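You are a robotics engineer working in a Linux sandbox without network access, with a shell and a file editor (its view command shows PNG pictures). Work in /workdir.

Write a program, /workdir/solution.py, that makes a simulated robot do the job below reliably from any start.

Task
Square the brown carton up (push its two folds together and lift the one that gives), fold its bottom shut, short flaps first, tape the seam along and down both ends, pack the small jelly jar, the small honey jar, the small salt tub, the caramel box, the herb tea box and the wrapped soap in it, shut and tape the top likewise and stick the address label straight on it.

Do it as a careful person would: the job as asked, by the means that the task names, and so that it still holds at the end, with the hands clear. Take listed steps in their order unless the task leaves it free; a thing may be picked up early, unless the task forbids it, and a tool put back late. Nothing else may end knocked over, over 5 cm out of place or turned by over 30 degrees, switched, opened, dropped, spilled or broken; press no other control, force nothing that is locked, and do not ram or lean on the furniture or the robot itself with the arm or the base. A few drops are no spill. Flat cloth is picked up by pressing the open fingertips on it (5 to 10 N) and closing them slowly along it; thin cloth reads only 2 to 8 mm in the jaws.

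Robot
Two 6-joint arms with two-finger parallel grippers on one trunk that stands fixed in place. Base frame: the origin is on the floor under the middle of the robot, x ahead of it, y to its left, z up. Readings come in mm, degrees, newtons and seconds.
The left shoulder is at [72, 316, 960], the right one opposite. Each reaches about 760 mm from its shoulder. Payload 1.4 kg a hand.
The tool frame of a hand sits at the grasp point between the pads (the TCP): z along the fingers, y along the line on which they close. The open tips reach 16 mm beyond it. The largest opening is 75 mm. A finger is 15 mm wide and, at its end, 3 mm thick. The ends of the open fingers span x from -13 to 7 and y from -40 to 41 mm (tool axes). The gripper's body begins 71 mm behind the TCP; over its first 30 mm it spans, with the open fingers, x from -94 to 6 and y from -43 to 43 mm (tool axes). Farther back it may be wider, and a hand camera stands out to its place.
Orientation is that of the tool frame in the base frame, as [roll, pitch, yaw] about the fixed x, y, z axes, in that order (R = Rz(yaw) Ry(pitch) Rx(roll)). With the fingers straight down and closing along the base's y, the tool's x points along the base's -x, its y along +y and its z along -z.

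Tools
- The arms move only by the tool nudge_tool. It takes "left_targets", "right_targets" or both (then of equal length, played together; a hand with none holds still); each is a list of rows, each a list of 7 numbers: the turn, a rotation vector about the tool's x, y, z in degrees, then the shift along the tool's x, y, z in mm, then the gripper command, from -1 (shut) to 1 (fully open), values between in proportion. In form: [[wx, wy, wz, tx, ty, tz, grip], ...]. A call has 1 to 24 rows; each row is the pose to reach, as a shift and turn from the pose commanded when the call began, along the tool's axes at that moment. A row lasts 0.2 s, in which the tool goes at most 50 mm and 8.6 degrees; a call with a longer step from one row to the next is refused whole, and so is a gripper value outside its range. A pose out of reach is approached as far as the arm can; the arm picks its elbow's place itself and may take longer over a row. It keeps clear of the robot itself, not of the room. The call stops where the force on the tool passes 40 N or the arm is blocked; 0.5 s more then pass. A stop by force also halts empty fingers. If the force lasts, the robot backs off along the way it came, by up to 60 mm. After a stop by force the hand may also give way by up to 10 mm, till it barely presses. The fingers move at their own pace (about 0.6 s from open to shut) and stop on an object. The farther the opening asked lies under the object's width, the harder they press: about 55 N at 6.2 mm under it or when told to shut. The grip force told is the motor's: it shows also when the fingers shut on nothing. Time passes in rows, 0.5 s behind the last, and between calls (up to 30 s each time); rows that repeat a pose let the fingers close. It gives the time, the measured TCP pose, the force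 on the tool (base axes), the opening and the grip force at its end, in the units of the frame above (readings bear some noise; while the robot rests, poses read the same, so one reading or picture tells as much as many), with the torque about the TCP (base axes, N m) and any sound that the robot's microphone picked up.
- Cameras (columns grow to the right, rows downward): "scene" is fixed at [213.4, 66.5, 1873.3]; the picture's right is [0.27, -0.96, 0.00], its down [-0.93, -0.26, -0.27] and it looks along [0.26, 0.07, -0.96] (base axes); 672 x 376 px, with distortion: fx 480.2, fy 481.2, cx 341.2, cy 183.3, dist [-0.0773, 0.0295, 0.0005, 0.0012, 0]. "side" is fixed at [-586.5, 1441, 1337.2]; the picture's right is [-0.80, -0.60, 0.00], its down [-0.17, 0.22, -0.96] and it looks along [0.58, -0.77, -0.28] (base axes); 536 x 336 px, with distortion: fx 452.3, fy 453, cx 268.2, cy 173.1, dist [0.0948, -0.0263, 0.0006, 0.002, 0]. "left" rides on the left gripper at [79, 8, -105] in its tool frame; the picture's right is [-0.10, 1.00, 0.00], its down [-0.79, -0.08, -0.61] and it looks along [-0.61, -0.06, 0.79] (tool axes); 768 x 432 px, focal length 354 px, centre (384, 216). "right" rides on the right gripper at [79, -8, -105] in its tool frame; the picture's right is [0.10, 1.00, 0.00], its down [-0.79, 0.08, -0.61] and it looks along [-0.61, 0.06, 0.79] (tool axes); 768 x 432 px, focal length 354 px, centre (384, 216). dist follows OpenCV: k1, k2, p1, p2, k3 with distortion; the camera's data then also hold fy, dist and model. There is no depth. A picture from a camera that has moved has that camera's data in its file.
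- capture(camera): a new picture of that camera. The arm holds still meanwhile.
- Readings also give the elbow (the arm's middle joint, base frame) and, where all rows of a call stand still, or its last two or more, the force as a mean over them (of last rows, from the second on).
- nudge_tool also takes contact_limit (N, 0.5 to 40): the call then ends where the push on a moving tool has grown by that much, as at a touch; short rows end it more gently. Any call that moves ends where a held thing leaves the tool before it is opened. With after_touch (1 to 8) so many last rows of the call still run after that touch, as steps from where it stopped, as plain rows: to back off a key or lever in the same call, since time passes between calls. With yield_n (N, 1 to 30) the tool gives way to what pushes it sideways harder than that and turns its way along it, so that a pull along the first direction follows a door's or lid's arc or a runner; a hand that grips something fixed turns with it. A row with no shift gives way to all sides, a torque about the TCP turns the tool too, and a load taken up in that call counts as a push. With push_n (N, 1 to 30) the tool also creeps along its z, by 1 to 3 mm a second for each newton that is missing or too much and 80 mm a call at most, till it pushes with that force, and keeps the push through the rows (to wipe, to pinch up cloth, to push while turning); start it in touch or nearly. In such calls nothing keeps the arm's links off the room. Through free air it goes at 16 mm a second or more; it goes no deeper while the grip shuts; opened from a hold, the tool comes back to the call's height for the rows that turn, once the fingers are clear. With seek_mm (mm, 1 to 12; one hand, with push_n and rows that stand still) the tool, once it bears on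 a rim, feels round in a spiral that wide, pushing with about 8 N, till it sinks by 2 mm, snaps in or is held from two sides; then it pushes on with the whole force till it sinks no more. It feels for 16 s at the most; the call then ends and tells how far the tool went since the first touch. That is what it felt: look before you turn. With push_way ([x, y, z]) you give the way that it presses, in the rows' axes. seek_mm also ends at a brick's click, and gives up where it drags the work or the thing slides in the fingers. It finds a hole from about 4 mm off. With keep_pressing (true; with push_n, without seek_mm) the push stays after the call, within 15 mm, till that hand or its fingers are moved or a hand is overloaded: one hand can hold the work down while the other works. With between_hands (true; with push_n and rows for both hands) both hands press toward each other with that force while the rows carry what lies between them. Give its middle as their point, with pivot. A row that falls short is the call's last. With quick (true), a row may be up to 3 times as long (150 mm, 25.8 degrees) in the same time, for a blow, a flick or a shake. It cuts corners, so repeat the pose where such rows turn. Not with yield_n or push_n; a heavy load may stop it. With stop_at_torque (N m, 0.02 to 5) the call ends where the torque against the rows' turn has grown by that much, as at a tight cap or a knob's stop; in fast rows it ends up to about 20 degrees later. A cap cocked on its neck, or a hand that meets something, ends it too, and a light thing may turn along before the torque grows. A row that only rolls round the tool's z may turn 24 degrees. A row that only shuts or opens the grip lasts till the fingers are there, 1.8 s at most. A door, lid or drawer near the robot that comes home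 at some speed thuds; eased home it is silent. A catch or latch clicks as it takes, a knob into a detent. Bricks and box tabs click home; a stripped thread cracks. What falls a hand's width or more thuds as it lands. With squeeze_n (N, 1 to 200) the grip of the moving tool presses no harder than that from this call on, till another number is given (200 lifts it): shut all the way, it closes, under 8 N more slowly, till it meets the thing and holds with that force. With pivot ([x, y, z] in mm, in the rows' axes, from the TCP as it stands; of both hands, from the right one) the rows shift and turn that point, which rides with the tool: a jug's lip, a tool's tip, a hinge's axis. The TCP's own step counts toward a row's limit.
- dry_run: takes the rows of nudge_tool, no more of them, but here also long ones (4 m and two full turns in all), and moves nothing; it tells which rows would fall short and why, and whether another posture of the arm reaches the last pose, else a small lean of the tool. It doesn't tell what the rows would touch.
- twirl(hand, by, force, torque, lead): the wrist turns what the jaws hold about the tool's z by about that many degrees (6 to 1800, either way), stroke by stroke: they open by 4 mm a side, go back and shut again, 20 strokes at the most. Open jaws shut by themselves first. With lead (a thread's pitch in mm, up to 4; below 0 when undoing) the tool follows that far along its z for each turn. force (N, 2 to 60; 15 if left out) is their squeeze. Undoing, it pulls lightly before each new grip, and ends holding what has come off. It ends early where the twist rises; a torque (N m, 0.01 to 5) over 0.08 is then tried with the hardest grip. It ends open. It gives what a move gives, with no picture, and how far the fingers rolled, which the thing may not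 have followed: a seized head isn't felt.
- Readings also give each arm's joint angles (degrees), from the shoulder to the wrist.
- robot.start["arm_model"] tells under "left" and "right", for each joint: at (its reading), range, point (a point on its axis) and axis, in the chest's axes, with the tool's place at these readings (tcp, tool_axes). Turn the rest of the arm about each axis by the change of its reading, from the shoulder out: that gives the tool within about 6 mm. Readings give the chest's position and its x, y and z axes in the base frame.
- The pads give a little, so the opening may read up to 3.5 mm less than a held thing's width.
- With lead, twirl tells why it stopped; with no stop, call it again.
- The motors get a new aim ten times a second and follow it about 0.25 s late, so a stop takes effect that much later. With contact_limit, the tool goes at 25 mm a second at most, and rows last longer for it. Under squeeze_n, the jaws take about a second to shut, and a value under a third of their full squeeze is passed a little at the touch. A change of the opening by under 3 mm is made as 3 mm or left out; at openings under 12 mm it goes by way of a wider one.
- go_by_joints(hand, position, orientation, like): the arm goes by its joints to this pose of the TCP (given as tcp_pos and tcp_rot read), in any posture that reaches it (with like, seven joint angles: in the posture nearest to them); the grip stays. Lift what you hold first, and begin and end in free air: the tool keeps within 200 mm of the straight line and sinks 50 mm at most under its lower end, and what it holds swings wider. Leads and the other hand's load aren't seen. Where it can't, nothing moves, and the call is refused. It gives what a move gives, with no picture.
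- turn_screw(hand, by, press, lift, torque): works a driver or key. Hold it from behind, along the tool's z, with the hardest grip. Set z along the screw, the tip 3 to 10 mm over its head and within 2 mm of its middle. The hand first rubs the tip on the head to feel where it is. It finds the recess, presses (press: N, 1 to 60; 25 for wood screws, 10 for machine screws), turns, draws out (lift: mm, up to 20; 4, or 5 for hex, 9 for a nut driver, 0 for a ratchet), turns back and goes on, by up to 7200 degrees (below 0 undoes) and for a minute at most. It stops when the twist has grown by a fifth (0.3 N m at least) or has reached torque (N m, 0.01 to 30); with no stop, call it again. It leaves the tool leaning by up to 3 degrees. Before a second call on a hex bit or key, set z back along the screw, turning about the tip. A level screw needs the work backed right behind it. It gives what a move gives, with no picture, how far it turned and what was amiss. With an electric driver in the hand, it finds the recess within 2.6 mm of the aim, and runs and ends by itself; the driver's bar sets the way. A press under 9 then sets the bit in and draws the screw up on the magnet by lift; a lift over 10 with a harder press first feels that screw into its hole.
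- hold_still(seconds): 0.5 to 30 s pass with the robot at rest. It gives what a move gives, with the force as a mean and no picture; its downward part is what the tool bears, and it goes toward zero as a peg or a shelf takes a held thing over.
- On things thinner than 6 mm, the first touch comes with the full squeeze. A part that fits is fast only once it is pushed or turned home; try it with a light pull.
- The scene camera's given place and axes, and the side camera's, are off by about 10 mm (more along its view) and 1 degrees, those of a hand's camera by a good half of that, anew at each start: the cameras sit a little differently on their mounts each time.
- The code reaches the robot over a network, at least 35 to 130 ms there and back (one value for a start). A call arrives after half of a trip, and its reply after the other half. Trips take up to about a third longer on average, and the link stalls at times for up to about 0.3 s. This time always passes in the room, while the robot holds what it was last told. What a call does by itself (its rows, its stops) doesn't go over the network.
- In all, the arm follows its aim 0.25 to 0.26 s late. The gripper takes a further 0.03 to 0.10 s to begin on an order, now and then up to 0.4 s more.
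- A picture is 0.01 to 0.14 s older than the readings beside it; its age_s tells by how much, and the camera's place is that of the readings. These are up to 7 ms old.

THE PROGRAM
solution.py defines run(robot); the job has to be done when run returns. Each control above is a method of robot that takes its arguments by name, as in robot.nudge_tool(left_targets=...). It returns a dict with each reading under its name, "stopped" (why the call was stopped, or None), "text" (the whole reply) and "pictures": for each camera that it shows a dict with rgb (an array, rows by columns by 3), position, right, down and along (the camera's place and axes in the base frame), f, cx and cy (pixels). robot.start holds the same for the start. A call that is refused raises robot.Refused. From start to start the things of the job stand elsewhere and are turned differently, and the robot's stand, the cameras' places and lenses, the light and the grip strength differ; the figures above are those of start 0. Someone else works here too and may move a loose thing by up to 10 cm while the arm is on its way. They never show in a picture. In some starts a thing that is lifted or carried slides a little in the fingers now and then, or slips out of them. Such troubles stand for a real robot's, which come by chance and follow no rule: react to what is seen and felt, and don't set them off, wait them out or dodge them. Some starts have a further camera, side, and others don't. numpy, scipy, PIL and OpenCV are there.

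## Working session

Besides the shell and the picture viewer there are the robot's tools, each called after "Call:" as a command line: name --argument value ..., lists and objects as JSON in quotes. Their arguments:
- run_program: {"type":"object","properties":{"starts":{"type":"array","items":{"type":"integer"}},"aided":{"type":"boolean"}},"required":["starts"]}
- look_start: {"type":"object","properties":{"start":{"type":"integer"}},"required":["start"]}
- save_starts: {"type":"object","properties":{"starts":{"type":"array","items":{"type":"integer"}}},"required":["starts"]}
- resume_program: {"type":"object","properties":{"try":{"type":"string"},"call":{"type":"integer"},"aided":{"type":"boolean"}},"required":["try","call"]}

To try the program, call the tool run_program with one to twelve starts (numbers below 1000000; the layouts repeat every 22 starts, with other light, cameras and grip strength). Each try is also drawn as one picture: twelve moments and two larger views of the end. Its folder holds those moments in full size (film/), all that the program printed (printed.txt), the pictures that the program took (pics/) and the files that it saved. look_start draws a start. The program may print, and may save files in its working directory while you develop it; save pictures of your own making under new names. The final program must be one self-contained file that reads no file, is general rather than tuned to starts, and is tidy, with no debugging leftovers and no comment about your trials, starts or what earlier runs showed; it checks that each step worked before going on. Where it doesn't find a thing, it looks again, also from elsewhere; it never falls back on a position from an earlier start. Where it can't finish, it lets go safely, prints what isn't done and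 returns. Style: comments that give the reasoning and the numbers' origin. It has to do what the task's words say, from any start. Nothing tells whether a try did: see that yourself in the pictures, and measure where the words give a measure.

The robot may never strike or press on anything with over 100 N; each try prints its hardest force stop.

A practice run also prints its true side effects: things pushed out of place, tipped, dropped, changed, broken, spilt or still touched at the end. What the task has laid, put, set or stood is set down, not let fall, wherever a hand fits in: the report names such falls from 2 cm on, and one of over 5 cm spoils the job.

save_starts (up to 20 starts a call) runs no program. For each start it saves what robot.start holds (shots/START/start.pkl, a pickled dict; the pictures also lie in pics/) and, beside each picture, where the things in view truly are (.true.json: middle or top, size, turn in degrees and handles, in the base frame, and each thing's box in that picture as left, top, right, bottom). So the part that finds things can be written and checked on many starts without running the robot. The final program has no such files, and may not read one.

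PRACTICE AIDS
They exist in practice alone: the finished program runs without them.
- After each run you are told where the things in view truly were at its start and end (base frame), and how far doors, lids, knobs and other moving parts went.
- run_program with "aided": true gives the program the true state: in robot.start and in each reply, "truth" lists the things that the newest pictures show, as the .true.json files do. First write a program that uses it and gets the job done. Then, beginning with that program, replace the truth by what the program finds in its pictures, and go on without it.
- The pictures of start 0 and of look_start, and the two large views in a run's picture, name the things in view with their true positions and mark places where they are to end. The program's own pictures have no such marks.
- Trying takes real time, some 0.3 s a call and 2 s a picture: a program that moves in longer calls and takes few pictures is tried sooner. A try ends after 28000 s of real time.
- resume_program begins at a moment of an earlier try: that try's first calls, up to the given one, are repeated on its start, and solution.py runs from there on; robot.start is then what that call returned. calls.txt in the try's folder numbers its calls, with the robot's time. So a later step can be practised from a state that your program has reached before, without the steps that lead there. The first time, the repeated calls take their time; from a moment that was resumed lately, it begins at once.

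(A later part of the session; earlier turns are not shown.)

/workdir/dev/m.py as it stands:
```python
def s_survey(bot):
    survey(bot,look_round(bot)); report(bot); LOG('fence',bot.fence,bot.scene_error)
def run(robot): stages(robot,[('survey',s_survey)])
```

```bash
cd /workdir; ls; wc -l src/*.py dev/hooks.py dev/m.py
```

```text
build.py
chk.py
dev
mont.py
pics
runs
shots
solution.py
src
start0
v
  200 src/a_geom.py
  277 src/b_arm.py
  294 src/c_see.py
  289 src/d_things.py
   59 src/e_survey.py
   89 dev/hooks.py
    3 dev/m.py
 1211 total
```

```bash
cd /workdir; for s in 1 2 3 4 5 6 7 8 9 10; do echo "== $s"; grep -v "^ *play\|^ *[LR] " runs/056_start$s/log.txt | cut -c1-220 | tail -14; done; ls runs/056_start6; cat runs/056_start6/printed.txt | tail
```

```text
== 1
#27 t31 look_round<s_survey | l [359  22 896] e[ 0  1 -3] f[-1.1  2.2  2.9] g75 | r [ 352 -279  926] e[0 0 2] f[ 0.2 -0.3  1.1] g75
#30 t34 look_round<s_survey | l [308 349 958] e[-3 -1 -1] f[0.  0.6 1.8] g75 | r [ 243 -331  974] e[-1 -1  0] f[-0.3 -0.  -0.3] g75
    flat carton [ 526. -112.  -99.] err [-0.   2.   0.6] 0.89 2229
    instruction board [800.  60.   8.] err None 0.0 0
    tape gun [ 609. -451.   49.] err [-2.1  3.9  1. ] 0.78 609
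    label [656. 354.  -9.] err [-3.4  0.8  0.2] 0.97 388
    herb tea box [ 420. -369.    2.] err [1.4 4.1 0.9] 0.69 221
    jelly jar [436. 241.  -0.] err [-1.6 -0.7  0. ] 0.9 313
    salt tub [523. 495.   4.] err [-1.9 -1.   0. ] 0.96 113
    caramel box [377. -50.  73.] err [-0.5  1.6  0.2] 0.86 485
    honey jar [544. 364.   6.] err [-1.5  0.2  0. ] 0.77 219
    soap [ 421. -457.   64.] err [2.3 4.3 0.4] 0.99 83
fence -640.0 [ 2.6 -5.2 -2.6 -0.6 -0.8 -0.7]
CKPT end call 32 t 34
== 2
#27 t29 look_round<s_survey | l [358  21 899] e[-1  0  0] f[-0.6  1.8  2.6] g75 | r [ 353 -280  923] e[ 0 -1  0] f[ 0.2 -0.2  1.4] g75
#30 t32 look_round<s_survey | l [309 351 957] e[-2  0 -1] f[0.2 0.4 1.8] g75 | r [ 244 -330  975] e[0 0 0] f[-0.4 -0.1 -0.9] g75
    flat carton [523. -32. -75.] err [-0.3  0.6  0.6] 0.88 2376
    instruction board [ 810. -100.    0.] err None 0.0 0
    tape gun [ 584. -476.   49.] err [-3.1  1.7  0.7] 0.86 657
    label [696. 325. -32.] err [-1.7  0.2 -0.4] 0.97 363
    herb tea box [ 436. -355.   25.] err [-1.1  1.6 -0.1] 0.87 272
    jelly jar [498. 253.   3.] err [ 0. -1.  0.] 0.82 317
    salt tub [418. 252.  -4.] err [ 0.9 -1.5  0. ] 0.77 240
    caramel box [ 398. -212.   -5.] err [-0.1  1.1 -0.8] 0.94 283
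    honey jar [542. 455.  -2.] err [ 0.2 -1.2  0. ] 0.92 179
    soap [ 412. -450.   23.] err [-0.3  2.8  0.5] 0.99 91
fence -640.0 [  0.6  -4.  -13.9  -0.7   0.    0.5]
CKPT end call 32 t 32
== 3
#27 t30 look_round<s_survey | l [359  22 898] e[ 0  1 -2] f[-0.9  1.7  2.7] g75 | r [ 353 -279  923] e[0 0 0] f[ 0.  -0.6  1.7] g75
#30 t36 look_round<s_survey | l [312 351 957] e[ 1  1 -2] f[-0.1  0.5  1.2] g75 | r [ 245 -330  975] e[1 0 0] f[-0.4 -0.1 -0.7] g75
    flat carton [379. -17. -78.] err [-0.1 -0.8  0.5] 0.83 2051
    instruction board [720.   0.   0.] err None 0.0 0
    tape gun [ 485. -413.   53.] err [-2.9  1.8  0.9] 0.84 768
    label [502. 382.  12.] err [-1.6 -2.8 -0.2] 0.97 467
    herb tea box [ 300. -366.   77.] err [-1.   2.8  0.3] 0.92 211
    jelly jar [372. 394.  -2.] err [ 1.9 -3.4  0. ] 0.82 139
    salt tub [610. 218.  -7.] err [-0.4 -1.5  0. ] 0.88 334
    caramel box [ 320. -261.   68.] err [-0.1  1.9 -0.5] 0.87 187
    honey jar [319. 267.  -7.] err [ 1.2 -1.8  0. ] 0.85 190
    soap [ 304. -489.  139.] err [ 1.   3.4 -0.3] 1.0 198
fence -640.0 [ -0.7  -2.6 -15.4   0.2   0.2  -0.3]
CKPT end call 32 t 36
== 4
#27 t30 look_round<s_survey | l [359  22 899] e[ 0  1 -1] f[-0.2  0.8  1.4] g75 | r [ 352 -280  923] e[ 0 -1  0] f[-0.  -0.1  1. ] g75
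#30 t33 look_round<s_survey | l [309 350 959] e[-2  0  0] f[0.  0.6 0.9] g75 | r [ 244 -330  974] e[-1  0  0] f[-0.3 -0.2 -0.4] g75
    flat carton [ 444.  -32. -113.] err [-0.7  3.1 -0.4] 0.93 2525
    instruction board [ 720. -140.    0.] err None 0.0 0
    tape gun [ 491. -481.   47.] err [-3.2  4.3  0.9] 0.85 587
    label [564. 263. -21.] err [1.3 2.4 0. ] 0.97 432
    herb tea box [ 315. -411.   20.] err [-0.2  6.1  0.1] 0.8 182
    jelly jar [359. 286.  -1.] err [1.1 2.2 0. ] 0.89 219
    salt tub [334. 406.  -2.] err [2.3 3.  0. ] 0.96 139
    caramel box [ 315. -232.  134.] err [-0.   4.7 -0.2] 0.94 259
    honey jar [569. 374.   2.] err [2.  1.9 0. ] 0.89 283
    soap [ 309. -548.   22.] err [-0.7  6.   0.1] 0.93 155
fence -690.0 [  4.2   4.5 -14.3   1.   -0.5   0.2]
CKPT end call 32 t 33
== 5
#27 t38 look_round<s_survey | l [358  21 899] e[-1  0 -1] f[-0.6  1.8  2.6] g75 | r [ 353 -279  924] e[ 0 -1  0] f[-0.  -0.4  1.7] g75
#30 t41 look_round<s_survey | l [310 350 959] e[-1  0  1] f[-0.1  0.6  0. ] g75 | r [ 244 -330  975] e[-1  0  0] f[-0.2 -0.2 -1.1] g75
    flat carton [399. -28. -71.] err [-0.1  2.3  0.2] 0.79 2072
    instruction board [640. 120.  -8.] err None 0.0 0
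    tape gun [ 523. -436.   37.] err [-2.5  5.2  0.4] 0.83 656
    label [466. 282. -25.] err [-0.6  0.5 -0.2] 0.97 511
    herb tea box [ 359. -366.   24.] err [ 0.6  5.2 -0.5] 0.73 163
    jelly jar [426. 487.   3.] err [ 0.6 -0.1  0. ] 0.89 144
    salt tub [344. 340.   4.] err [ 1.8 -1.   0. ] 0.78 146
    caramel box [ 320. -275.   98.] err [-0.3  3.9 -0.2] 0.89 207
    honey jar [332. 523.   1.] err [ 0.2 -1.   0. ] 0.94 180
    soap [ 342. -496.   23.] err [1.4 5.6 0.2] 0.95 165
fence -640.0 [ -1.    1.3 -11.2  -0.4   0.1   0.5]
CKPT end call 32 t 41
== 6
CKPT survey call 0 t 0
#1 t2 look_round<s_survey | l [243 330 974] e[-2  0  0] f[-0.1 -0.3 -0.8] g75 | r [ 246 -328  974] e[2 2 0] f[-0.5  0.2 -0.7] g75
#5 t4 look_round<s_survey | l [312 502 972] e[ 0  1 -2] f[-0.5 -0.1  1.4] g75 | r [ 311 -349  957] e[ 0  1 -2] f[-0.1 -0.5  1.6] g75
#8 t6 look_round<s_survey | l [426 483 965] e[1 0 0] f[ 0.5 -0.4 -0.7] g75 | r [ 405 -319  943] e[ 1  0 -1] f[ 0.4 -0.1  0.5] g75
#11 t9 look_round<s_survey | l [354 281 922] e[ 1  2 -1] f[ 0.1 -1.7 -1.8] g75 | r [357 -21 900] e[-2  0  0] f[ 0.3  1.2 -0.5] g75
#14 t12 look_round<s_survey | l [348 291 939] e[-1  0  0] f[ 1.6 -0.  -1.2] g75 | r [337 -44 907] e[0 0 1] f[-0.1  0.1  1.7] g75
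#17 t16 look_round<s_survey | l [348 291 939] e[-1 -1  0] f[ 1.3  0.  -0.9] g75 | r [500 -35 936] e[ 0 -1 -3] f[0.1 0.1 0.1] g75
#19 t19 look_round<s_survey | l [301 302 970] e[-1  1  0] f[-2.9 -0.8  4.2] g75 | r [ 349 -291  941] e[0 1 2] f[-1.3  0.2  1.1] g75
#22 t22 look_round<s_survey | l [337  43 907] e[-1 -1  0] f[0.1 0.2 0.4] g75 | r [ 349 -291  941] e[0 1 2] f[-1.2  0.3  1. ] g75
#24 t25 look_round<s_survey | l [500  35 935] e[ 0  0 -3] f[ 0.6 -0.4 -0.4] g75 | r [ 303 -301  971] e[0 0 1] f[-3.   0.6  4. ] g75
#27 t30 look_round<s_survey | l [358  22 897] e[-1  1 -3] f[-1.1  2.2  2.3] g75 | r [ 352 -279  923] e[-1  0 -1] f[-0.  -0.5  1.3] g75
#30 t33 look_round<s_survey | l [309 351 958] e[-2  1 -1] f[0.  0.4 1.6] g75 | r [ 244 -331  975] e[ 0 -1  0] f[-0.5  0.  -0.3] g75
== 7
#27 t29 look_round<s_survey | l [358  21 899] e[-1  0 -1] f[-0.3  1.1  1.7] g75 | r [ 353 -281  923] e[ 0 -2 -1] f[0.1 0.3 0.8] g75
#30 t32 look_round<s_survey | l [310 349 959] e[-1 -1  0] f[-0.   0.7  0.7] g75 | r [ 244 -330  974] e[-1  0  0] f[-0.4 -0.2 -0.1] g75
    flat carton [ 528.  121. -102.] err [-0.6 -0.1  0.4] 0.9 2180
    instruction board [870. 200.   4.] err None 0.0 0
    tape gun [ 643. -313.   47.] err [-3.9  1.1  0.7] 0.84 714
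    label [744. 432.  -6.] err [-2.8 -1.9 -0.3] 0.96 225
    herb tea box [ 486. -192.   28.] err [-0.4  2.3  1.5] 0.83 356
    jelly jar [590. 433.  10.] err [ 0.4 -1.5  0. ] 0.94 253
    salt tub [486. 561.   1.] err [-0.3 -1.2  0. ] 0.97 145
    caramel box [ 493. -108.   -2.] err [-1.3  1.4  0.1] 0.96 349
    honey jar [641. 579.  -1.] err [-2.2 -1.7  0. ] 0.86 123
    soap [ 490. -338.   48.] err [-0.8  2.3  0.1] 0.98 244
fence -540.0 [ -4.7   7.3 -20.2  -0.2   1.    1. ]
CKPT end call 32 t 32
== 8
#27 t38 look_round<s_survey | l [358  22 898] e[-1  1 -1] f[-0.6  1.4  1.9] g75 | r [ 352 -279  923] e[ 0 -1 -1] f[ 0.3 -0.3  1.4] g75
#30 t41 look_round<s_survey | l [312 351 959] e[1 1 0] f[-0.3  0.4  0. ] g75 | r [ 245 -329  975] e[0 1 0] f[-0.4 -0.3 -1. ] g75
    flat carton [464.  56. -61.] err [-2.3 -3.1 -0.1] 0.93 2299
    instruction board [760.  10.   0.] err None 0.0 0
    tape gun [ 543. -370.   46.] err [-2.4 -1.2  0.9] 0.86 821
    label [574. 419.  18.] err [-3.9 -4.9 -0.3] 0.96 252
    herb tea box [ 357. -280.   32.] err [-0.5 -1.6  0.6] 0.91 298
    jelly jar [350. 287.   5.] err [-1.6 -5.3  0. ] 0.87 271
    salt tub [413. 385.  -3.] err [-2.  -4.9  0. ] 0.79 148
    caramel box [ 382. -148.  130.] err [ 0.1 -1.9 -0.1] 0.94 331
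    honey jar [557. 300.   0.] err [-1.8 -4.7  0. ] 0.89 338
    soap [ 399. -442.   -3.] err [ 1.2 -0.2  0.3] 0.99 149
fence -590.0 [  0.5   2.8 -15.   -0.7  -0.5  -0.1]
CKPT end call 32 t 41
== 9
#27 t31 look_round<s_survey | l [358  21 898] e[ 0  0 -2] f[-0.4  1.2  1.9] g75 | r [ 352 -279  923] e[-1 -1 -1] f[ 0.1 -0.4  1.7] g75
#30 t34 look_round<s_survey | l [311 350 956] e[ 0  0 -2] f[-0.   0.5  2. ] g75 | r [ 243 -330  976] e[-1  0  1] f[-0.2 -0.2 -1.9] g75
    flat carton [520. 111. -54.] err [-0.7  1.9 -0.2] 0.57 1311
    instruction board [790. 140.   4.] err None 0.0 0
    tape gun [ 553. -251.   59.] err [-0.8  0.1  0.9] 0.44 392
    label [562. 471.  17.] err [-1.1  1.3 -0.2] 0.84 192
    herb tea box [ 367. -134.   24.] err [0.6 1.1 0.5] 0.48 281
    jelly jar [419. 430.  -2.] err [-0.3  1.3  0. ] 0.83 128
    salt tub [549. 599.  17.] err [-1.6  0.7  0. ] 0.81 95
    caramel box [364.   3. 109.] err [0.1 0.8 0.4] 0.49 317
    honey jar [409. 521.   2.] err [-1.   1.2  0. ] 0.95 159
    soap [ 395. -390.   54.] err [ 8.6  8.7 -1.6] 0.44 81
fence -490.0 [-0.9  3.5  4.5  0.3 -0.3  0.5]
CKPT end call 32 t 34
== 10
#27 t31 look_round<s_survey | l [358  22 898] e[-1  1 -2] f[-0.7  1.5  2.3] g75 | r [ 353 -279  924] e[1 0 0] f[ 0.  -0.3  1.1] g75
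#30 t35 look_round<s_survey | l [312 351 959] e[1 1 1] f[-0.3  0.4 -0.6] g75 | r [ 243 -330  974] e[-2  0  0] f[-0.2 -0.1 -0.5] g75
    flat carton [485. 147. -90.] err [-0.  -3.  -0.4] 0.87 2335
    instruction board [750. 140.   0.] err None 0.0 0
    tape gun [ 539. -270.   45.] err [-5.6 -1.4  0.3] 0.83 893
    label [558. 479.  -0.] err [ 3.  -5.6 -0.4] 0.94 194
    herb tea box [359. -93.  46.] err [-0.7 -0.3  0.1] 0.91 630
    jelly jar [514. 627.   9.] err [ 6.4 -4.9  0. ] 0.99 148
    salt tub [443. 655.  -4.] err [ 5.9 -4.3  0. ] 0.96 180
    caramel box [ 338. -223.   88.] err [-2.   0.  -0.2] 0.98 341
    honey jar [447. 423.  -3.] err [ 4.7 -4.3  0. ] 0.85 127
    soap [ 346. -338.   49.] err [-10.5  -7.9   0.4] 0.48 115
fence -500.0 [-6.  -2.3  2.1  0.2  0.8  0.1]
CKPT end call 32 t 35
calls.txt
ck_survey.key
ck_survey.pkl
film
film.png
log.txt
pics
printed.txt
solution.py
```

```bash
cd /workdir; cat src/a_geom.py src/b_arm.py
```

```text
import cv2
import numpy as np
from scipy.spatial.transform import Rotation

# =====================================================================================
# Geometry. Lengths are in mm, angles in degrees, forces in N, all in the base frame.
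# =====================================================================================
X, Y, Z = np.eye(3)
LEVEL = np.array([1.0, 1.0, 0.0])
TABLE = 720.0  # height of the packing table


class Failed(Exception):
    """A step could not be done or did not take."""


def V(*a):
    return np.array(a, float)


def norm(v):
    return np.linalg.norm(v, axis=-1)


def unit(v):
    return np.asarray(v, float) / norm(v)[..., None]


def cosd(a):
    return np.cos(np.radians(a))


def sind(a):
    return np.sin(np.radians(a))


def wrap(a, period=360):
    return (a + period / 2) % period - period / 2


def heading(v):
    return np.degrees(np.arctan2(v[..., 1], v[..., 0]))


def toward(az):
    return np.stack([cosd(az), sind(az), 0 * np.asarray(az, float)], -1)


def rv(x):
    return Rotation.from_rotvec(np.radians(x)).as_matrix()


def rot(axis, deg):
    return rv(unit(axis) * deg)


def rotvec(R):
    return np.degrees(Rotation.from_matrix(R).as_rotvec())


def frame(z, y):
    """Tool axes with the fingers along z, closing as nearly along y as can be."""
    z = unit(z)
    y = unit(y - z * (y @ z))
    return np.c_[np.cross(y, z), y, z]


def tool(fwd=0, side=0, spin=0, yaw=0):
    """Fingers down, spun about themselves, then tips leant left, then ahead, then all yawed."""
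    return rot(Z, yaw) @ rot(Y, -fwd) @ rot(X, side) @ rot(Z, spin) @ frame(-Z, Y)


def block(middle, half, axes=np.eye(3)):
    return np.asarray(middle, float), np.asarray(half, float), axes


def block_distance(points, box):
    d = abs((points - box[0]) @ box[2]) - box[1]
    return norm(np.maximum(d, 0)) + np.minimum(d.max(-1), 0)


def corners(box):
    signs = np.array([(i, j, k) for i in (-1, 1) for j in (-1, 1) for k in (-1, 1)])
    return box[0] + (signs * box[1]) @ box[2].T


def drum(middle, radius, z0, z1):
    ring = toward(np.arange(0, 360, 18)) * radius + middle * LEVEL
    return np.r_[ring + Z * z0, ring + Z * z1]


# =====================================================================================
# The arms. Link lengths and joint ranges are those of robot.start["arm_model"].
# `side` is -1 for the left arm and +1 for the right one, which is its mirror image.
# =====================================================================================
SHOULDER, UPPER, FORE, WRIST, FORE_BEND = 20.0, 264.0, 252.2, 74.0, 13.77
TCP = V(44, 0, 166.3)  # from the wrist's centre, in tool axes
Q_LO, Q_HI = V(-148, -88, 2, -88, 2, -118), V(173, 118, 175, 88, 178, 118)
TIP = V(-3, 0, 16)  # the end of the shut fingers


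def base(side):
    return V(60, -300 * side, 960)


def forward(side, q):
    """TCP, tool axes and the skeleton for joint angles q[..., 6]."""
    u = toward(side * q[..., 0])
    n = np.cross(Z, u)

    def ray(elevation):
        return cosd(elevation)[..., None] * u + sind(elevation)[..., None] * Z

    e = 90 - q[..., 1]
    S = base(side) + SHOULDER * u
    E = S + UPPER * ray(e)
    P = E + FORE * ray(e - q[..., 2] + FORE_BEND)
    d = ray(e - q[..., 2] - q[..., 3])
    W = P + WRIST * d
    x5 = np.cross(n, d)
    a5, a6 = side * (q[..., 4:5] - 90), side * q[..., 5:6]
    y5, z = n * cosd(a5) + d * sind(a5), d * cosd(a5) - n * sind(a5)
    R = np.stack([x5 * cosd(a6) + y5 * sind(a6), y5 * cosd(a6) - x5 * sind(a6), z], -1)
    return W + R @ TCP, R, (S, E, P, W, n, x5)


def inverse(side, p, R):
    """Joint angles (elbow up) and their margin to the nearest limit, below 0 if out of reach."""
    def dot(a, b):
        return (a * b).sum(-1)

    w = p - R @ TCP - base(side)
    az = heading(w)
    u = toward(az)
    n, z = np.cross(Z, u), R[..., 2]
    e = np.degrees(np.arctan2(z[..., 2], dot(z, u)))
    e = np.where(e > 90, e - 360, e)
    d = cosd(e)[..., None] * u + sind(e)[..., None] * Z
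    x5 = np.cross(n, d)
    a5 = np.degrees(np.arctan2(-dot(n, z), dot(d, z)))
    a6 = np.degrees(np.arctan2(-dot(x5, R[..., 1]), dot(x5, R[..., 0])))
    r, h = dot(w, u) - SHOULDER - WRIST * cosd(e), w[..., 2] - WRIST * sind(e)
    span = np.hypot(r, h)
    bend = np.degrees(np.arccos(np.clip((span ** 2 - UPPER ** 2 - FORE ** 2) / (2 * UPPER * FORE), -1, 1)))
    e1 = np.degrees(np.arctan2(h, r) + np.arctan2(FORE * sind(bend), UPPER + FORE * cosd(bend)))
    q = np.stack([side * az, 90 - e1, bend + FORE_BEND, wrap(e1 - bend - FORE_BEND - e),
                  90 + side * a5, side * a6], -1)
    # A nearly straight elbow may flip over, so the last 20 degrees count as out of reach.
    elbow = bend - 20 - np.maximum(0, span - UPPER - FORE)
    return q, np.minimum(np.minimum(q - Q_LO, Q_HI - q).min(-1), elbow)


def joint_axes(side, q):
    p, R, (S, E, P, W, n, x5) = forward(side, q)
    return np.array([side * Z, n, n, n, side * x5, side * R[:, 2]]), np.array([base(side), S, E, P, W, W]), p, R


def lever(side, q, point):
    """Joint torques (N m) per newton at a point given in tool axes: 6 x 3."""
    axes, origins, p, R = joint_axes(side, q)
    return np.cross(axes, (p + R @ point - origins) / 1000)


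def own_weight(side, q):
    """Joint torques from the links' weight. The masses are rough: only the pattern matters."""
    axes, o, _, R = joint_axes(side, q)
    torque = np.zeros(6)
    for kg, middle, k in ((1.2, (o[1] + o[2]) / 2, 2), (1.0, (o[2] + o[3]) / 2, 3),
                          (0.5, (o[3] + o[4]) / 2, 4), (0.8, o[4] + R @ V(10, 0, 60), 6)):
        torque[:k] += np.cross(axes[:k], (middle - o[:k]) / 1000) @ (-9.81 * kg * Z)
    return torque


FINGER_ENDS = [0, 1, 2, 9, 10, 11]  # the balls of hand_balls that are meant to touch things
HAND_BALLS = 24


def hand_balls(side, gap):
    """Balls (x, y, z, radius) that cover the fingers, their flared roots, the body and the camera."""
    g, balls = gap / 2, []
    for k in (1, -1):
        balls += [(-3, k * (g + 2), 10, 5), (-5, k * (g + 4), -3, 8), (-8, k * (g + 7), -20, 12),
                  (-25, k * (g + 8), -35, 13), (-8, k * (g + 12), -47, 15), (-42, k * (g + 12), -54, 15),
                  (-76, k * (g + 12), -56, 15), (-14, k * 25, -72, 20), (-74, k * 25, -72, 20)]
    balls += [(-44, 0, -100, 32), (-44, 0, -135, 32), (-44, 0, -166, 34),
              (82, -8 * side, -108, 20), (10, 0, -135, 8), (45, 0, -128, 8)]
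    return np.array(balls, float)


def arm_balls(side, q, gap, held=None):
    """Middles and radii of balls that cover the hand, the links and what the hand holds."""
    p, R, (S, E, P, W, _, x5) = forward(side, q)
    own = hand_balls(side, gap) if held is None else np.r_[hand_balls(side, gap), held]
    links = [W - 70 * x5, (W + P) / 2 - 30 * x5] + [P + (E - P) * t for t in (0, .2, .4, .6, .8, 1)] \
        + [E + (S - E) * t for t in (.2, .4, .6)]
    middles = np.concatenate([p[..., None, :] + np.einsum('...ij,kj->...ki', R, own[:, :3]),
                              np.stack(links, -2)], -2)
    return middles, np.r_[own[:, 3], 40, 38, 38, 36, 36, 36, 42, 52, 42, 36, 36]


# =====================================================================================
# Driving the arms. The joints are springs around their command, so a push is made by
# commanding the deflection that it needs, and is felt as the deflection that is left.
# =====================================================================================
STIFFNESS = V(80, 80, 80, 10, 10, 10)  # N m per radian
STICTION = V(.25, .6, .55, .42, .42, .42)  # degrees that a joint stops short of its command
PLAY = V(.1, .07, .03, .05, .06, .06)  # degrees that a link trails its motor

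# An arm's error against its readings: joint offsets, flex (degrees per N m), the shift and
# the tilt of its foot, the shift and the turn of its camera. Usual values and their spread:
OFFSET, FLEX, FOOT, TILT, CAM_SHIFT, CAM_TURN = (slice(0, 6), slice(6, 12), slice(12, 15), slice(15, 17),
                                                 slice(17, 20), slice(20, 23))
USUAL_ERROR = np.r_[0, -.5, .5, 0, 0, 0, [.08] * 3, [.65] * 3, 0, 0, 1, 0, -.8, [0] * 6]
ERROR_SPREAD = np.r_[.8, 1, 1, 2.3, 2, 2, [.04] * 3, [.3] * 3, 3, 3, 2, .3, .3, [5] * 3, [.5] * 3]


def opening(mm):
    """The gripper command for this gap."""
    return mm / 37.5 - 1


class Arm:
    def __init__(self, bot, name):
        self.bot, self.name, self.side = bot, name, -1 if name == 'left' else 1
        self.usual, self.spread = USUAL_ERROR.copy(), ERROR_SPREAD.copy()
        self.error = self.usual.copy()
        # The readings are true to some mm with the hand upright over the middle of its work.
        self.home_q = inverse(self.side, V(450, -200 * self.side, 780), tool())[0]
        self.home_torque = own_weight(self.side, self.home_q)
        self.load = None  # the weight in hand (N) and its middle in tool axes
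        self.held = None  # balls that cover the thing in hand
        self.grip, self.push, self.lag = 1.0, None, np.zeros(6)
        self.recalibrate()
        self.resync()

    @property
    def gap(self):
        return self.bot.reading[self.name + '_finger_gap']

    def joints(self):
        """The motors' angles, from the pose reading, which has the finer steps."""
        r = self.bot.reading
        R = Rotation.from_euler('xyz', r[self.name + '_tcp_rot'], degrees=True).as_matrix()
        return inverse(self.side, V(*r[self.name + '_tcp_pos']), R)[0]

    def foot(self, error):
        """The tilt and the shift that take the ideal arm to the real one."""
        T = rv(np.r_[error[TILT], 0])
        bent = self.home_q + error[OFFSET] + error[FLEX] * self.home_torque
        return T, forward(self.side, self.home_q)[0] + error[FOOT] - T @ forward(self.side, bent)[0]

    def recalibrate(self):
        self.tilt, self.shift = self.foot(self.error)
        self.bias = self.error[OFFSET] + self.error[FLEX] * self.home_torque

    def resync(self):
        """After a stop, the controller's command is where the arm stands."""
        q = self.joints()
        self.push, self.lag = None, np.zeros(6)
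        self.command, self.goal, self.aim = q + self.deflection(q, None), q, self.pose()

    def burden(self, q, push):
        """Joint torques from the load in hand and from the push (force, point) being made."""
        torque = np.zeros(6)
        if self.load:
            torque -= lever(self.side, q, self.load[1]) @ Z * self.load[0]
        if push is not None:
            torque -= lever(self.side, q, push[1]) @ push[0]
        return torque

    def deflection(self, q, push):
        return -np.degrees(self.burden(q, push) / STIFFNESS)

    def torque(self, q, push=None):
        return own_weight(self.side, q) + self.burden(q, push)

    def real(self, q, push=None):
        """The true pose at these motor angles."""
        p, R, _ = forward(self.side, q + self.error[OFFSET] + self.error[FLEX] * self.torque(q, push))
        return self.tilt @ p + self.shift, self.tilt @ R

    def pose(self):
        return self.real(self.joints() - PLAY * self.lag / STICTION, self.push)

    def at(self, point):
        p, R = self.pose()
        return p + R @ point

    def reach(self, p, R):
        """Motor angles for true poses, without the change of flex, and their margin to the limits."""
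        q, margin = inverse(self.side, (p - self.shift) @ self.tilt, self.tilt.T @ R)
        q = q - self.bias
        return q, np.minimum(margin, np.minimum(q - Q_LO, Q_HI - q).min(-1))

    def motors(self, p, R, push=None):
        q, margin = self.reach(p, R)
        return q - self.error[FLEX] * (self.torque(q, push) - self.home_torque), margin

    def balls(self, q=None, gap=None):
        q = self.goal if q is None else q
        middles, radii = arm_balls(self.side, q + self.bias, (self.grip + 1) * 37.5 if gap is None else gap, self.held)
        return middles @ self.tilt.T + self.shift, radii

    def detours(self, q):
        """q itself, and postures near it with the hand drawn up, back or out."""
        p, R, _ = forward(self.side, q)
        out = unit((p - base(self.side)) * LEVEL)
        aside = np.cross(out, Z) * self.side
        found = [q]
        for d in (Z * 50, Z * 100, Z * 170, -R[:, 2] * 50, -R[:, 2] * 100, Z * 90 - out * 70, Z * 150 - out * 120,
                  Z * 110 + aside * 110):
            x = q
            for _ in range(4):  # damped least squares, in which a degree counts as 1.2 mm
                axes, origins, p1, R1 = joint_axes(self.side, x)
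                M = np.c_[np.radians(np.cross(axes, p1 - origins)), axes * 1.2]
                x = x + np.linalg.solve(M @ M.T + 0.5 * np.eye(6), M @ np.r_[p + d - p1, rotvec(R @ R1.T) * 1.2])
                x = np.clip(x, np.maximum(Q_LO + 6, V(-180, -180, 40, -180, -180, -180)), Q_HI - 6)
            found.append(x)
        return np.array(found)

    def felt(self, point=TIP):
        """The force that the hand exerts at this point of the tool."""
        q = self.joints()
        torque = np.radians(self.command - q - self.deflection(q, None)) * STIFFNESS
        trust = 1 / (np.radians(STICTION) * STIFFNESS)
        return np.linalg.lstsq(lever(self.side, q, point) * trust[:, None], torque * trust, rcond=None)[0]

    def plan(self, ways, point=0 * X, step=44, turn=7.8, rows=None, by_joints=False):
        """Rows along waypoints (where `point` of the tool goes, tool axes, grip, push there).

        What a waypoint leaves out, or gives as None, stays as it was.
        """
        (p0, R0), grip, push, out = self.aim, self.grip, self.push, []
        for way in ways:
            to, R, new_grip, force = (*way, None, None, None)[:4]
            R = R0 if R is None else R
            start = p0 + R0 @ point
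            to = start if to is None else to
            p, spin = to - R @ point, rotvec(R0.T @ R)
            grip = grip if new_grip is None else new_grip
            before = 0 * X if push is None else push[0]
            push = push if force is None else (force, point if point.any() else TIP)
            (qa, _), (qb, margin) = self.motors(p0, R0), self.motors(p, R)
            if margin < -8:
                raise Failed(f'the {self.name} hand cannot reach {to.round()}')
            count = rows or max(1, int(np.ceil(max(norm(to - start) / step, norm(p - p0) / step, norm(spin) / turn,
                                                   abs(qb - qa).max() / turn * by_joints))))
            for t in np.arange(1, count + 1) / count:
                now = None if push is None else (before + (push[0] - before) * t, push[1])
                Rt = R0 @ rv(spin * t)
                q = qa + (qb - qa) * t if by_joints else self.motors(start + (to - start) * t - Rt @ point, Rt, now)[0]
                out.append((q, grip, now, (p, R)))
            p0, R0 = p, R
        return out


class Bot:
    def __init__(self, robot):
        self.robot, self.reading = robot, robot.start
        self.left, self.right = self.arms = Arm(self, 'left'), Arm(self, 'right')
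        self.scene_error = np.zeros(6)
        self.heard = ''
        # The plate that carries both shoulders; the controller refuses to come near it.
        self.room = [block((42, 0, 872), (140, 430, 38))]
        self.things = []

    def other(self, arm):
        return self.right if arm is self.left else self.left

    def call(self, name, **arguments):
        reply = getattr(self.robot, name)(**arguments)
        if 'left_tcp_pos' in reply:
            self.reading = reply
        self.heard += ' '.join(line for line in reply['text'].split('\n') if 'heard' in line)
        return reply

    def look(self, arm=None):
        """A new picture from this hand, or from the scene camera."""
        name = arm.name if arm else 'scene'
        return View(self.call('capture', camera=name)['pictures'][name], self, arm)

    def play(self, plans, **options):
        """Plays the arms' rows together. Tells whether they ran to their end."""
        count = max(map(len, plans.values()))
        commands = {}
        for arm, plan in plans.items():
            commands[arm] = []
            for q, grip, push, aim in plan + plan[-1:] * (count - len(plan)):
                arm.lag = np.clip(arm.lag + q - arm.goal, -STICTION, STICTION)
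                command = np.clip(q + arm.deflection(q, push) + arm.lag * (1 + PLAY / STICTION), Q_LO + 1.5, Q_HI - 1.5)
                command[2] = max(command[2], FORE_BEND + 16)
                commands[arm].append((command, grip))
                arm.goal, arm.grip, arm.push, arm.aim = q, grip, push, aim
        rows, last = {arm: [] for arm in plans}, {arm: arm.command for arm in plans}
        for i in range(count):
            parts = 1  # a row may go 50 mm and 8.6 degrees
            for arm in plans:
                p, R, _ = forward(arm.side, np.array([last[arm], commands[arm][i][0]]))
                parts = max(parts, int(np.ceil(max(norm(p[1] - p[0]) / 46, norm(rotvec(R[0].T @ R[1])) / 8))))
            for arm in plans:
                q, grip = commands[arm][i]
                rows[arm] += [(last[arm] + (q - last[arm]) * j / parts, grip) for j in range(1, parts + 1)]
                last[arm] = q
        for i in range(0, len(rows[arm]), 24):
            targets = {}
            for arm in plans:
                p0, R0, _ = forward(arm.side, arm.command)
                chunk = rows[arm][i:i + 24]
                p, R, _ = forward(arm.side, np.array([q for q, _ in chunk]))
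                targets[arm.name + '_targets'] = np.c_[rotvec(R0.T @ R), (p - p0) @ R0, [g for _, g in chunk]].tolist()
                arm.command = chunk[-1][0]
            reply = self.call('nudge_tool', **targets, **options)
            short = [arm for arm in plans
                     if reply['stopped'] or any(k.startswith(arm.name) and 'out of reach' in k for k in reply)]
            for arm in short:
                arm.resync()
            if short:
                return False
        return True

    def move(self, arm, to=None, R=None, grip=None, force=None, **how):
        return self.play({arm: arm.plan([(to, R, grip, force)], **how)})

    def move_both(self, left, right, **how):
        """Both hands go to their waypoints in step."""
        ways = dict(zip(self.arms, (left, right)))
        how.setdefault('rows', max(len(arm.plan([way], **how)) for arm, way in ways.items()))
        return self.play({arm: arm.plan([way], **how) for arm, way in ways.items()})

    def obstacles(self, *spared):
        return self.room + [b for t in self.things if t not in spared and t.x is not None for b in t.blocks()]

    def clearance(self, arm, q, gap, blocks, touching=False, other=None):
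        """How near the arm comes to anything at q[..., 6]. The finger ends may be meant to touch."""
        middles, radii = arm.balls(q, gap)
        d = middles[..., 2] - TABLE
        for box in blocks:
            d = np.minimum(d, block_distance(middles, box))
        if touching:
            d[..., FINGER_ENDS] = 99
        for middle, radius in zip(*(other or self.other(arm).balls())):
            d = np.minimum(d, norm(middles - middle) - radius - 10)
        return (d - radii).min(-1)

    def rate(self, arm, tcps, Rs, gap, blocks, room=20, **how):
        """Merit of hand poses [choice, step]: their clearance up to `room` mm and their margin up to 15 degrees."""
        q, margin = arm.reach(tcps, np.broadcast_to(Rs, tcps.shape + (3,)))
        merit = np.minimum(margin.min(-1), 15) - 100 * (margin.min(-1) < 2)
        within = merit > -50
        merit[within] += np.minimum(self.clearance(arm, q[within], gap, blocks, True, **how).min(-1), room)
        return merit

    def route(self, arm, to, R, grip=None, point=0 * X, spared=()):
        """Rows to a pose, by way of the two detours that keep best clear of everything (30 mm if they can)."""
        grip = arm.grip if grip is None else grip
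        gap, blocks = (max(grip, arm.grip) + 1) * 37.5, self.obstacles(*spared)
        goal, margin = arm.reach(to - R @ point, R)
        if margin < -5:
            raise Failed(f'the {arm.name} hand cannot reach {to.round()}')

        def cost(qa, qb, count):
            q = qa[..., None, :] + (qb - qa)[..., None, :] * np.linspace(0, 1, count)[:, None]
            p, Rs, _ = forward(arm.side, q)
            turn = np.arccos(np.clip(((Rs[..., 1:, :, :] * Rs[..., :-1, :, :]).sum((-1, -2)) - 1) / 2, -1, 1))
            rows = np.maximum(norm(np.diff(p, axis=-2)) / 44, np.degrees(turn) / 7.8).sum(-1)
            near = np.maximum(0, 30 - self.clearance(arm, q, gap, blocks))
            return rows * (1 + (near ** 2 / 60 + 3 * np.maximum(0, near - 24)).mean(-1)) + 0.3 * (rows > 0.01)

        outs, ins = arm.detours(arm.reach(*arm.aim)[0]), arm.detours(goal)
        total = cost(outs[0], outs, 5)[:, None] + cost(outs[:, None], ins[None], 12) + cost(ins, goal, 5)
        i, j = np.unravel_index(total.argmin(), total.shape)
        ways = [arm.real(q) for q in [outs[i]] * bool(i) + [ins[j]] * bool(j)] + [(to - R @ point, R)]
        return arm.plan([(*way, grip, 0 * X) for way in ways], by_joints=True)

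    def go(self, arm, to, R, grip=None, **how):
        if not self.play({arm: self.route(arm, to, R, grip, **how)}):
            raise Failed(f'the {arm.name} arm was stopped on its way')
```

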